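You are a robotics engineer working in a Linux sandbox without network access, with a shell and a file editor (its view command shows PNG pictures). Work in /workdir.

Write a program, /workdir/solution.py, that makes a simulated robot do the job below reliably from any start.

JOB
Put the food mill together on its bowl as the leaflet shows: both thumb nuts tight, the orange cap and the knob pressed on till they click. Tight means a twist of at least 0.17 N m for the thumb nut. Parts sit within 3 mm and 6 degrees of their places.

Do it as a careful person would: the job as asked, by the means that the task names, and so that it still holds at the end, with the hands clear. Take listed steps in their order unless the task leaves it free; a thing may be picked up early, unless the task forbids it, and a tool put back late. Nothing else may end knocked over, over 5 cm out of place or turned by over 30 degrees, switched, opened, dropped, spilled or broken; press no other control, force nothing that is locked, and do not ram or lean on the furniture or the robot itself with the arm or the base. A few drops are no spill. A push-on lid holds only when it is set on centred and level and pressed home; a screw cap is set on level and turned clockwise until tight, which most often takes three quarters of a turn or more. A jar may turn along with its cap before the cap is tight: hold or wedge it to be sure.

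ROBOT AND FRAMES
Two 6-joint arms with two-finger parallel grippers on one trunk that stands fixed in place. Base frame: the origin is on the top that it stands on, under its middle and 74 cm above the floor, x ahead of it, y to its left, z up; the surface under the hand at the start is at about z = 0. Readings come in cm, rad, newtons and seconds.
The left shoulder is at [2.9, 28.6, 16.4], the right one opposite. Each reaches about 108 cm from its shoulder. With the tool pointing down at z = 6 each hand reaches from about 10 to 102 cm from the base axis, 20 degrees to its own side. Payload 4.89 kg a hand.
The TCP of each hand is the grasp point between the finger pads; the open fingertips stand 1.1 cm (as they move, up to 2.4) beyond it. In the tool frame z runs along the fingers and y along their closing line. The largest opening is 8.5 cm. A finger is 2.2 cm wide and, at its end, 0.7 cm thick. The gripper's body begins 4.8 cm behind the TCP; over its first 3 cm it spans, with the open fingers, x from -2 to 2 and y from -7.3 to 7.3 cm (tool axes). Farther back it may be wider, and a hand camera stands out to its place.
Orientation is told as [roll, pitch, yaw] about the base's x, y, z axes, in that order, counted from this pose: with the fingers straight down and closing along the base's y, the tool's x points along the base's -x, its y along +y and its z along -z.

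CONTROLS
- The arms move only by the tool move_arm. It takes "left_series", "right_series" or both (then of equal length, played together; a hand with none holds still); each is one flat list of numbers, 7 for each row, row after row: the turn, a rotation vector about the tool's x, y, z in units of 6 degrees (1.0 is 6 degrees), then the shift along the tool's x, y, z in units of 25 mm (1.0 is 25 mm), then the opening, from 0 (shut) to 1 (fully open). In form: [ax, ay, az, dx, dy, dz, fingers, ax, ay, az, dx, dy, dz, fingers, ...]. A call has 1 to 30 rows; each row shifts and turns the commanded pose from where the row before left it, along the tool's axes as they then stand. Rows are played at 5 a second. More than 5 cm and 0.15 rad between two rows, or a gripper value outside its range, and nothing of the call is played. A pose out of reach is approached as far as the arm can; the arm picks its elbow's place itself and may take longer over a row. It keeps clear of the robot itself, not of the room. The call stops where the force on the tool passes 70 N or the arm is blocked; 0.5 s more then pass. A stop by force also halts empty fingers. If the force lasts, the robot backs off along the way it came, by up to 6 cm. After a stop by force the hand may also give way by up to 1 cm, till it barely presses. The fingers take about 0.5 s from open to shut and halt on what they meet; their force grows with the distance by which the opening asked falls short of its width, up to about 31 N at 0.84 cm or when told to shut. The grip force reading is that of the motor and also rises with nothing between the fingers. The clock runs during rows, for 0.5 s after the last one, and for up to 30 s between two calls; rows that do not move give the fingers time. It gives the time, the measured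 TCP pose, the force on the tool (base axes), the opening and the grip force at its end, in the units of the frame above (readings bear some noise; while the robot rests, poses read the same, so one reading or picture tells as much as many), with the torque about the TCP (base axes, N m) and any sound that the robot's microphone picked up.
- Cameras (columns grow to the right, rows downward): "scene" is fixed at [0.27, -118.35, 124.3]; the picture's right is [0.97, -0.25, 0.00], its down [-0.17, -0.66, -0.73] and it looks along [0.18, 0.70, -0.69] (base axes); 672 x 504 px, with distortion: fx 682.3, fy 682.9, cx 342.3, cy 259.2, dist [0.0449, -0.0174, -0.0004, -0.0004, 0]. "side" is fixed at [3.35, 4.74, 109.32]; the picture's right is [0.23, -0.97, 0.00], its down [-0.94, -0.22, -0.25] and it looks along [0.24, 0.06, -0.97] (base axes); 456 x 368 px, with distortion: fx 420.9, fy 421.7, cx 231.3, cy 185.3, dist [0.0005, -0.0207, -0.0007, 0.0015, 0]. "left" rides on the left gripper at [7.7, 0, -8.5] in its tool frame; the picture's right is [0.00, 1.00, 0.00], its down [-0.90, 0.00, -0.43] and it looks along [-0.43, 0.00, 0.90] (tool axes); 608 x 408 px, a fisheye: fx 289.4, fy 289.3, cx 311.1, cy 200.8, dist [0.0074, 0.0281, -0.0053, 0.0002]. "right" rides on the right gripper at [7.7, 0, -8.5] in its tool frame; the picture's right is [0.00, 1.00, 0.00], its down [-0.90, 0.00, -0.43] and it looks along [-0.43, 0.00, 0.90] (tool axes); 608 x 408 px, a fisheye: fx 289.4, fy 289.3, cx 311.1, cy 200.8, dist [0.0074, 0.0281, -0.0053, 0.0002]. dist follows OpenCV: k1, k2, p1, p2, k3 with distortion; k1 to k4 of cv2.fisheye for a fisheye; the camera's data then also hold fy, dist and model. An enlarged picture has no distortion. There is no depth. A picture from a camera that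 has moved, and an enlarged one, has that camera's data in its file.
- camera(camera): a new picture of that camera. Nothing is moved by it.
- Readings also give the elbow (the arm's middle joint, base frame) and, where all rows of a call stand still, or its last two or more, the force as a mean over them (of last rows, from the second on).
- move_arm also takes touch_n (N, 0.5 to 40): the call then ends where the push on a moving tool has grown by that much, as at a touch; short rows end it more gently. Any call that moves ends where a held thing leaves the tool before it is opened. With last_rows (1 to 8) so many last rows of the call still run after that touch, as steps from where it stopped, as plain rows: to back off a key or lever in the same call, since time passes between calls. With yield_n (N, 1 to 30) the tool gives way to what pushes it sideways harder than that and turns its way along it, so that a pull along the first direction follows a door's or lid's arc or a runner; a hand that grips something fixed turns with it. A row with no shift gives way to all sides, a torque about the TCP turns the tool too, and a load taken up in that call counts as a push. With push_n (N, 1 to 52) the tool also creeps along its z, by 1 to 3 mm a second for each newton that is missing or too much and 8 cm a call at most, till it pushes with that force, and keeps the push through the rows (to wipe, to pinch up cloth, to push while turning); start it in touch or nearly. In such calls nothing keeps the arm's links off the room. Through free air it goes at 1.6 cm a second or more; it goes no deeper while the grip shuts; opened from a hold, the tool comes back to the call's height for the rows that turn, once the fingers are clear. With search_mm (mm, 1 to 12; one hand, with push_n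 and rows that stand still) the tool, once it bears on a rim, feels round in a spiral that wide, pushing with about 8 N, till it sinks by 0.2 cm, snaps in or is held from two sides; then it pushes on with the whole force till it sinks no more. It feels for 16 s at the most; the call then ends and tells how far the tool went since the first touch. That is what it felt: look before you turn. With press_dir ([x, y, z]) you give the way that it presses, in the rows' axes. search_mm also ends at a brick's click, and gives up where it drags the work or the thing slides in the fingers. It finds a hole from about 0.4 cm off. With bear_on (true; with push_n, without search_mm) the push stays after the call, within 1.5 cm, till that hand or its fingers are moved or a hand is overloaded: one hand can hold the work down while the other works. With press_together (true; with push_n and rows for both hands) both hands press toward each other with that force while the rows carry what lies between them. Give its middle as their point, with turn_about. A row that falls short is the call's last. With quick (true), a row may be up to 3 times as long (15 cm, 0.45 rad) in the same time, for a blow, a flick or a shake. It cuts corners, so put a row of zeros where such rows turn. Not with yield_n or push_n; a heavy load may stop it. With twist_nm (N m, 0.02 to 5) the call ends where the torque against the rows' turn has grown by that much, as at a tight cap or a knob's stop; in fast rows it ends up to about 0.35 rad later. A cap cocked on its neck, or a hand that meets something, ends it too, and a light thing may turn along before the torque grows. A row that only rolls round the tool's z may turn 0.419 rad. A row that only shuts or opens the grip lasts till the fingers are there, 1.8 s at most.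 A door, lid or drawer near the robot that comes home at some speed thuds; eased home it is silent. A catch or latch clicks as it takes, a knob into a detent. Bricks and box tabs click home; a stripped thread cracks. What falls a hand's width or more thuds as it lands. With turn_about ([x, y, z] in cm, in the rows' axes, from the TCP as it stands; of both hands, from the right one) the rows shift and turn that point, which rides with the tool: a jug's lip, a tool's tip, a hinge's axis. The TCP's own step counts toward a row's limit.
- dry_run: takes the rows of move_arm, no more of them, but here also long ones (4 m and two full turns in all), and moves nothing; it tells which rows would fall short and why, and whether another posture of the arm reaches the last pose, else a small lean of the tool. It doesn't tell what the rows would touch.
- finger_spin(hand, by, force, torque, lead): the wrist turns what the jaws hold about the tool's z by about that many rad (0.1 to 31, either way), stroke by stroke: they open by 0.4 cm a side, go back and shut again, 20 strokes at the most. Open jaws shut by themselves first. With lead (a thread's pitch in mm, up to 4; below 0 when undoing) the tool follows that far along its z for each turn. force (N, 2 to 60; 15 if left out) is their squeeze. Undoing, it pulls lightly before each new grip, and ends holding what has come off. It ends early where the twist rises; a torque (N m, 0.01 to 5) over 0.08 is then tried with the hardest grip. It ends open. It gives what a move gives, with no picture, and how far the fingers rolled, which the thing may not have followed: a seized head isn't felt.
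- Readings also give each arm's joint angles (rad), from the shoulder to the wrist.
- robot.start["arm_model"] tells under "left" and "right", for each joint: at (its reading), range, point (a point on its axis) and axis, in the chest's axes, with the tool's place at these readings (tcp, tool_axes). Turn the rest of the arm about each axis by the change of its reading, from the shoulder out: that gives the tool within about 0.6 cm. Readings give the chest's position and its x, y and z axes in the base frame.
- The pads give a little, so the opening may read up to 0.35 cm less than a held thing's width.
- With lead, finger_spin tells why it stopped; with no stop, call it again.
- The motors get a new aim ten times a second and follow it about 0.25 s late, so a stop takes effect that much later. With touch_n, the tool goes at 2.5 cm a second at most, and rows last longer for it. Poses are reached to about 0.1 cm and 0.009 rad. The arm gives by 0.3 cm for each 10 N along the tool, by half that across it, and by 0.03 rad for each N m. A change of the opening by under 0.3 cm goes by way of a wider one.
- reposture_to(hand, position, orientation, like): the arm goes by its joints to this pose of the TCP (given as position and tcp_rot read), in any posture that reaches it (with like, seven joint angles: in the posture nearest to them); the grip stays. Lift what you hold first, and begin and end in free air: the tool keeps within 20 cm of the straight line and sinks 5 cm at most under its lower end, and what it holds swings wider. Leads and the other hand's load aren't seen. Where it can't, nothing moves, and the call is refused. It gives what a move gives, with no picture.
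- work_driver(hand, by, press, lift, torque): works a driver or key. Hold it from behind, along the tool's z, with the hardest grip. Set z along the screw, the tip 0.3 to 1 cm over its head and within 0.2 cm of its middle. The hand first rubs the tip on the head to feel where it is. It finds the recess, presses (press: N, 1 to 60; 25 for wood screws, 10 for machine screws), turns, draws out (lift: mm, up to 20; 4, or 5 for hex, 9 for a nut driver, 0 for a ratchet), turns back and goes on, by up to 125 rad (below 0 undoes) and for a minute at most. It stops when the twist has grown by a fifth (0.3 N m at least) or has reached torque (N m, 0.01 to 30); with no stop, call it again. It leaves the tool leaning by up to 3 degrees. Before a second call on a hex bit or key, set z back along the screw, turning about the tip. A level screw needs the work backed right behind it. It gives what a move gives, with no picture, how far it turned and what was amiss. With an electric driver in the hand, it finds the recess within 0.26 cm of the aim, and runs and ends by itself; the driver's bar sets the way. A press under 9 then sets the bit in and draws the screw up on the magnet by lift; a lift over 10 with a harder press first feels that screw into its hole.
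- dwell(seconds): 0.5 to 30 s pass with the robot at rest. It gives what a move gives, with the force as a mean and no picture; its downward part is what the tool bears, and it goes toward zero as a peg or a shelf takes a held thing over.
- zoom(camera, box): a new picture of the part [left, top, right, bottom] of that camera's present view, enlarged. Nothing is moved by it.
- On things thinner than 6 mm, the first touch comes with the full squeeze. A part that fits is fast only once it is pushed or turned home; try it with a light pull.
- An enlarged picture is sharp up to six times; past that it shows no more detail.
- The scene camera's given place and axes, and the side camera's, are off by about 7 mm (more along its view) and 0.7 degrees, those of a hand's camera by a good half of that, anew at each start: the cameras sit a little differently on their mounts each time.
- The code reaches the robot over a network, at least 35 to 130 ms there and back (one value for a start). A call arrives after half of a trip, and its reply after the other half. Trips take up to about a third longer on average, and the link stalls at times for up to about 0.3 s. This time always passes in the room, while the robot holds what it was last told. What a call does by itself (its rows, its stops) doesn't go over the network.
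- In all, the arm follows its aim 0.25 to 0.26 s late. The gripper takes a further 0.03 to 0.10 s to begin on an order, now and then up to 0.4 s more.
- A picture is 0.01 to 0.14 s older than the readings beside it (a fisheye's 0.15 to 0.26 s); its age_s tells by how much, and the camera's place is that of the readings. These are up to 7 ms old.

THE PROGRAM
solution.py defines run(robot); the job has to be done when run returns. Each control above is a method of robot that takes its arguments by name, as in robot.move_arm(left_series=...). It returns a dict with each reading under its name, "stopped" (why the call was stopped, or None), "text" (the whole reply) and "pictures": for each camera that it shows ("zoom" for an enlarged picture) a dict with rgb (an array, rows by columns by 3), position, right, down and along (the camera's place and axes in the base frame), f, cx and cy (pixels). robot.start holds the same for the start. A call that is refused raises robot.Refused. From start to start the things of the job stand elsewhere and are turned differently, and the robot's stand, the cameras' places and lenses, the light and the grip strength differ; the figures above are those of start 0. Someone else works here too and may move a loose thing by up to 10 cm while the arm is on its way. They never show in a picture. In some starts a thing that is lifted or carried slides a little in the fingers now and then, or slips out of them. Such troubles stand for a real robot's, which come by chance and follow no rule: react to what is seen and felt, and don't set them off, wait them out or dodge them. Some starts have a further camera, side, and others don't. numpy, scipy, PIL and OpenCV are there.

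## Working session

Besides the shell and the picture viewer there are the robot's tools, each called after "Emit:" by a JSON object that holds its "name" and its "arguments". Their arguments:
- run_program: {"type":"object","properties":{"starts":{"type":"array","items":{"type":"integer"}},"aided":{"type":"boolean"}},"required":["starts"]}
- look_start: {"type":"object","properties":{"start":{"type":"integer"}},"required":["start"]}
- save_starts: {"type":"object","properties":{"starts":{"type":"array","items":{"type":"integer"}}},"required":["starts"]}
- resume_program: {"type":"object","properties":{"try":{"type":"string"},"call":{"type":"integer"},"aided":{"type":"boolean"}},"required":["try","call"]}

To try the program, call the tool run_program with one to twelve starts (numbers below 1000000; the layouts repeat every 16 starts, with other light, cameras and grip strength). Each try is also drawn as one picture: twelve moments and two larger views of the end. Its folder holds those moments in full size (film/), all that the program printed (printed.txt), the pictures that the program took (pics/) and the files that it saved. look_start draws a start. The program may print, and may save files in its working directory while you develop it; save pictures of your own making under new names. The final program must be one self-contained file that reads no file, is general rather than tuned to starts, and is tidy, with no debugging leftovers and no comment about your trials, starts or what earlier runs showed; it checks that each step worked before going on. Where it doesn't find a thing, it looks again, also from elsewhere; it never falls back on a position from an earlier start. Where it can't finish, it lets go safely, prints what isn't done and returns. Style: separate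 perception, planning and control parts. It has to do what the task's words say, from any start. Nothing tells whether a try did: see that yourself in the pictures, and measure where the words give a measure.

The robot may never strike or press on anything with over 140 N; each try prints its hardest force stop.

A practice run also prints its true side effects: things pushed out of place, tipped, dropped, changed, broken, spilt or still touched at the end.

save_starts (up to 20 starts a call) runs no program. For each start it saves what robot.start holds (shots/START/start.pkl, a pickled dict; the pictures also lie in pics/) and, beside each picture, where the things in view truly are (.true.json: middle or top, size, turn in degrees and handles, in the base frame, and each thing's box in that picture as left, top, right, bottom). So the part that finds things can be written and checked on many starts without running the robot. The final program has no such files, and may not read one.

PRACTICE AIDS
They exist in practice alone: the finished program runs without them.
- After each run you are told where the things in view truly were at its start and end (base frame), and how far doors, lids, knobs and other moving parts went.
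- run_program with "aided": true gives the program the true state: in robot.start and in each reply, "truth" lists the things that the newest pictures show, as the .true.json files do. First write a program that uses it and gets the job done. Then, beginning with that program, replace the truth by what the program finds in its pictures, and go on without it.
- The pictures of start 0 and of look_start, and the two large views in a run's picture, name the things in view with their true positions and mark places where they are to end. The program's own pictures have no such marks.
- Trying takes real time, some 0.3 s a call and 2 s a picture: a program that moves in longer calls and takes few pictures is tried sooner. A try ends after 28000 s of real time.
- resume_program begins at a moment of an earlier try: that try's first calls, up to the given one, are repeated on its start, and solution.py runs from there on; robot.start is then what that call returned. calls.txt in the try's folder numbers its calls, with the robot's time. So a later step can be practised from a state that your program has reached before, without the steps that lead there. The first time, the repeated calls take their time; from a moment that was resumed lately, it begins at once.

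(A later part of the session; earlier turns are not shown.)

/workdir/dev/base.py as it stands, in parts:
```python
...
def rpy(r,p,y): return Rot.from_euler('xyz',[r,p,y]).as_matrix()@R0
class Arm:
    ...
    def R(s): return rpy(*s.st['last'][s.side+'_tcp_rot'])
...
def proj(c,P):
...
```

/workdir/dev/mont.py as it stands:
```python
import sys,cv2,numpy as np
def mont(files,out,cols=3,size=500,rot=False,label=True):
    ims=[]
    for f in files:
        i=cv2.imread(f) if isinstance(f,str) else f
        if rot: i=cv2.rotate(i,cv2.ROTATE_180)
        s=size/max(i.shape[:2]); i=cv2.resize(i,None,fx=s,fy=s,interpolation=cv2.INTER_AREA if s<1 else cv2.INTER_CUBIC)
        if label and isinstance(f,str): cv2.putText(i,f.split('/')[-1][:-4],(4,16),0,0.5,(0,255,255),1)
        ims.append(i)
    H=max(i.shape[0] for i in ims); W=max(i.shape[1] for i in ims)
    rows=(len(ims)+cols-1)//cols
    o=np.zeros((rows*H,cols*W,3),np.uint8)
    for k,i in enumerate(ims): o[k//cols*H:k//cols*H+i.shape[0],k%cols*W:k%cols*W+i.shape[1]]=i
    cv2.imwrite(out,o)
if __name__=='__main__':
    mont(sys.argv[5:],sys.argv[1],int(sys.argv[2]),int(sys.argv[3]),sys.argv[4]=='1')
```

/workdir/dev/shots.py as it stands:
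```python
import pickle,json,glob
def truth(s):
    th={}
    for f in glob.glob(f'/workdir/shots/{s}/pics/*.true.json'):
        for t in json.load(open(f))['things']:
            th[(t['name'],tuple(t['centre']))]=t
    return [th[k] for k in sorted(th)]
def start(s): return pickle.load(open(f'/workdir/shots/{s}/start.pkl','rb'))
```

View /workdir/v/a.png

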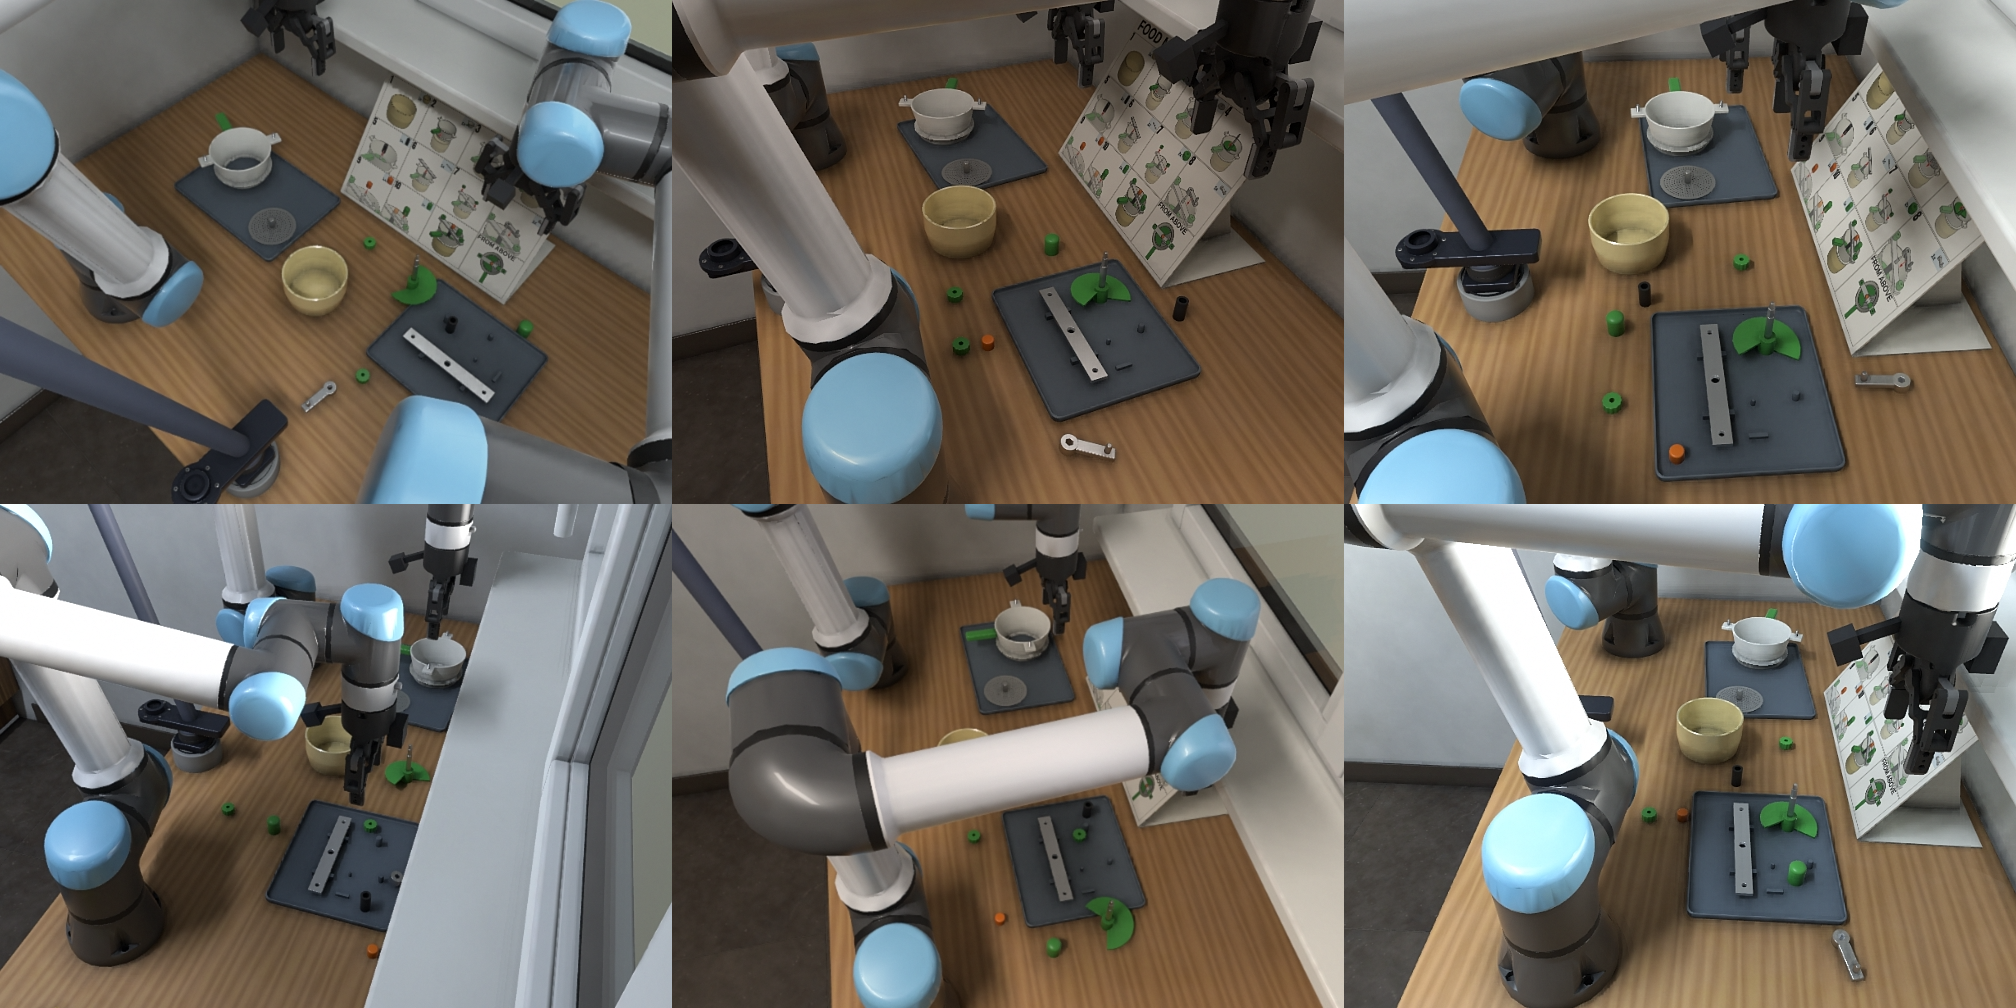

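```bash
cd /workdir/dev && python3 - <<'E'
from shots import *; from base import *
from mont import mont
for s in (0,1,5,9,17,22,30):
    st=start(s)
    for h in ('left','right'):
        c=st['pictures'][h]; R=rpy(*st[h+'_tcp_rot']); p=np.array(st[h+'_position'])
        print(s,h,R.T@(c['position']-p),R.T@c['along'],R.T@c['right'],round(c['f'],1),round(c['cx'],1),round(c['cy'],1),c['rgb'].shape)
for s in range(16):
    print(s,[(t['name'][:7],t['centre'][:2],t['yaw']) for t in truth(s) if 'tray' in t['name'] or 'bridge' in t['name'] or 'leaf' in t['name'] or 'bowl' in t['name']], {tuple(t['size']) for t in truth(s) if 'leaf' in t['name']})
def line(im,c,a,b,col):
    P=np.linspace(a,b,100); d=(P-c['position'])@c['along']; P=P[d>5]
    for u in proj(c,P)*2+0.5: cv2.circle(im,(int(u[0]),int(u[1])),1,col,-1)
ims=[]
for s in (2,13,19,18):
    c=start(s)['pictures']['scene']; im=cv2.resize(c['rgb'][:,:,::-1],None,fx=2,fy=2)
    line(im,c,[0,0,0],[0,0,70],(0,0,255))
    for z in (0,10):
        for a,b in (((-10,-5),(6,-5)),((6,-5),(6,5)),((6,5),(-10,5)),((-10,5),(-10,-5))): line(im,c,[*a,z],[*b,z],(0,255,0) if z else (255,255,0))
    ims.append(im)
mont(ims,'/workdir/v/a.png',2,800)
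E
```

```text
0 left [ 7.75  0.06 -8.45] [-0.431  0.001  0.902] [ 0.     1.    -0.001] 289.4 311.1 200.8 (408, 608, 3)
0 right [ 7.643 -0.05  -8.445] [-0.43   0.002  0.903] [-0.     1.    -0.002] 289.4 311.1 200.8 (408, 608, 3)
1 left [ 7.72 -0.08 -8.44] [-0.431  0.001  0.902] [-0.     1.    -0.001] 289.4 311.1 200.8 (408, 608, 3)
1 right [ 7.64  0.08 -8.44] [-0.431  0.001  0.902] [-0.     1.    -0.001] 289.4 311.1 200.8 (408, 608, 3)
5 left [ 7.66 -0.06 -8.45] [-0.431 -0.001  0.902] [-0.002  1.     0.   ] 289.4 311.1 200.8 (408, 608, 3)
5 right [ 7.67  0.04 -8.43] [-0.431 -0.     0.902] [-0.001  1.    -0.   ] 289.4 311.1 200.8 (408, 608, 3)
9 left [ 7.75 -0.04 -8.46] [-0.429  0.001  0.903] [ 0.001  1.    -0.001] 289.4 311.1 200.8 (408, 608, 3)
9 right [ 7.63   0.008 -8.43 ] [-0.429  0.002  0.903] [ 0.001  1.    -0.002] 289.4 311.1 200.8 (408, 608, 3)
17 left [ 7.63 -0.02 -8.42] [-0.43  -0.     0.903] [-0.  1.  0.] 289.4 311.1 200.8 (408, 608, 3)
17 right [ 7.69  0.04 -8.46] [-0.43   0.     0.903] [-0.  1. -0.] 289.4 311.1 200.8 (408, 608, 3)
22 left [ 7.62 -0.05 -8.44] [-0.431  0.     0.902] [-0.001  1.    -0.   ] 289.4 311.1 200.8 (408, 608, 3)
22 right [ 7.72  0.02 -8.44] [-0.431  0.     0.902] [-0.001  1.    -0.001] 289.4 311.1 200.8 (408, 608, 3)
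30 left [ 7.68  0.05 -8.44] [-0.43   0.     0.903] [ 0.  1. -0.] 289.4 311.1 200.8 (408, 608, 3)
30 right [ 7.69 -0.02 -8.46] [-0.43   0.001  0.903] [ 0.  1. -0.] 289.4 311.1 200.8 (408, 608, 3)
0 [('bridge ', [35.0, -18.0], -90.0), ('crank t', [38.0, -18.0], -90.0), ('food mi', [62.5, 7.4], -91.0), ('hopper ', [39.6, 33.7], -90.0), ('puree b', [27.5, 8.9], 100.0)] {(42.0, 19.3, 26.5)}
1 [('bridge ', [35.0, -23.0], -90.0), ('crank t', [38.0, -23.0], -90.0), ('food mi', [61.9, 1.5], -92.0), ('hopper ', [37.1, 34.3], -95.0), ('puree b', [22.8, 7.1], -18.0)] {(42.0, 19.3, 26.5)}
2 [('bridge ', [35.0, -13.0], -90.0), ('crank t', [38.0, -13.0], -90.0), ('food mi', [62.2, 7.8], -90.0), ('hopper ', [39.5, 41.3], -89.0), ('puree b', [30.5, 14.9], -179.0)] {(42.0, 19.3, 26.5)}
3 [('bridge ', [35.0, -18.0], -90.0), ('crank t', [38.0, -18.0], -90.0), ('food mi', [62.5, 7.4], -91.0), ('hopper ', [38.3, 39.2], -95.0), ('puree b', [27.5, 8.0], -18.0)] {(42.0, 19.3, 26.5)}
4 [('bridge ', [35.0, -13.0], -90.0), ('crank t', [38.0, -13.0], -90.0), ('food mi', [62.7, 14.0], -88.0), ('hopper ', [37.4, 42.8], -98.0), ('puree b', [22.7, 10.1], -87.0)] {(42.0, 19.3, 26.5)}
5 [('bridge ', [35.0, -18.0], -90.0), ('crank t', [38.0, -18.0], -90.0), ('food mi', [62.7, 7.0], -91.0), ('hopper ', [38.3, 36.5], -90.0), ('puree b', [22.4, 6.4], 47.0)] {(42.0, 19.3, 26.5)}
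6 [('bridge ', [35.0, -23.0], -90.0), ('crank t', [38.0, -23.0], -90.0), ('food mi', [62.2, 6.8], -89.0), ('hopper ', [38.8, 32.9], -90.0), ('puree b', [37.8, 5.6], -121.0)] {(42.0, 19.3, 26.5)}
7 [('bridge ', [35.0, -23.0], -90.0), ('crank t', [38.0, -23.0], -90.0), ('food mi', [62.5, 2.1], -91.0), ('hopper ', [37.0, 32.1], -85.0), ('puree b', [27.0, 4.3], -131.0)] {(42.0, 19.3, 26.5)}
8 [('bridge ', [30.0, -13.0], -90.0), ('crank t', [33.0, -13.0], -90.0), ('food mi', [57.6, 10.9], -90.0), ('hopper ', [33.4, 41.0], -93.0), ('puree b', [28.7, 13.7], 146.0)] {(42.0, 19.3, 26.5)}
9 [('bridge ', [25.0, -18.0], -90.0), ('crank t', [28.0, -18.0], -90.0), ('food mi', [52.4, 3.1], -88.0), ('puree b', [26.2, 9.6], -165.0)] {(42.0, 19.3, 26.5)}
10 [('bridge ', [35.0, -18.0], -90.0), ('crank t', [38.0, -18.0], -90.0), ('food mi', [62.9, 15.2], -90.0), ('hopper ', [38.9, 35.0], -88.0), ('puree b', [23.7, 8.4], -129.0)] {(42.0, 19.3, 26.5)}
11 [('bridge ', [30.0, -23.0], -90.0), ('crank t', [33.0, -23.0], -90.0), ('food mi', [57.9, 1.4], -91.0), ('hopper ', [34.3, 27.5], -88.0), ('puree b', [24.5, 3.1], -81.0)] {(42.0, 19.3, 26.5)}
12 [('bridge ', [34.6, -13.9], -89.0), ('crank t', [37.6, -13.8], -89.0), ('food mi', [61.8, 11.5], -87.0), ('hopper ', [38.3, 41.3], -91.0), ('puree b', [37.6, 16.6], -93.0)] {(42.0, 19.3, 26.5)}
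13 [('bridge ', [30.0, -18.0], -90.0), ('crank t', [33.0, -18.0], -90.0), ('food mi', [58.1, 6.7], -89.0), ('hopper ', [32.8, 34.2], -86.0), ('puree b', [19.4, 8.3], 69.0)] {(42.0, 19.3, 26.5)}
14 [('bridge ', [35.0, -28.0], -90.0), ('crank t', [38.0, -28.0], -90.0), ('food mi', [62.6, -3.5], -91.0), ('hopper ', [38.8, 22.3], -88.0), ('puree b', [30.7, -4.3], -88.0)] {(42.0, 19.3, 26.5)}
15 [('bridge ', [35.0, -18.0], -90.0), ('crank t', [38.0, -18.0], -90.0), ('food mi', [61.8, 4.4], -91.0), ('hopper ', [38.3, 36.9], -88.0), ('puree b', [23.4, 4.7], -6.0)] {(42.0, 19.3, 26.5)}
```

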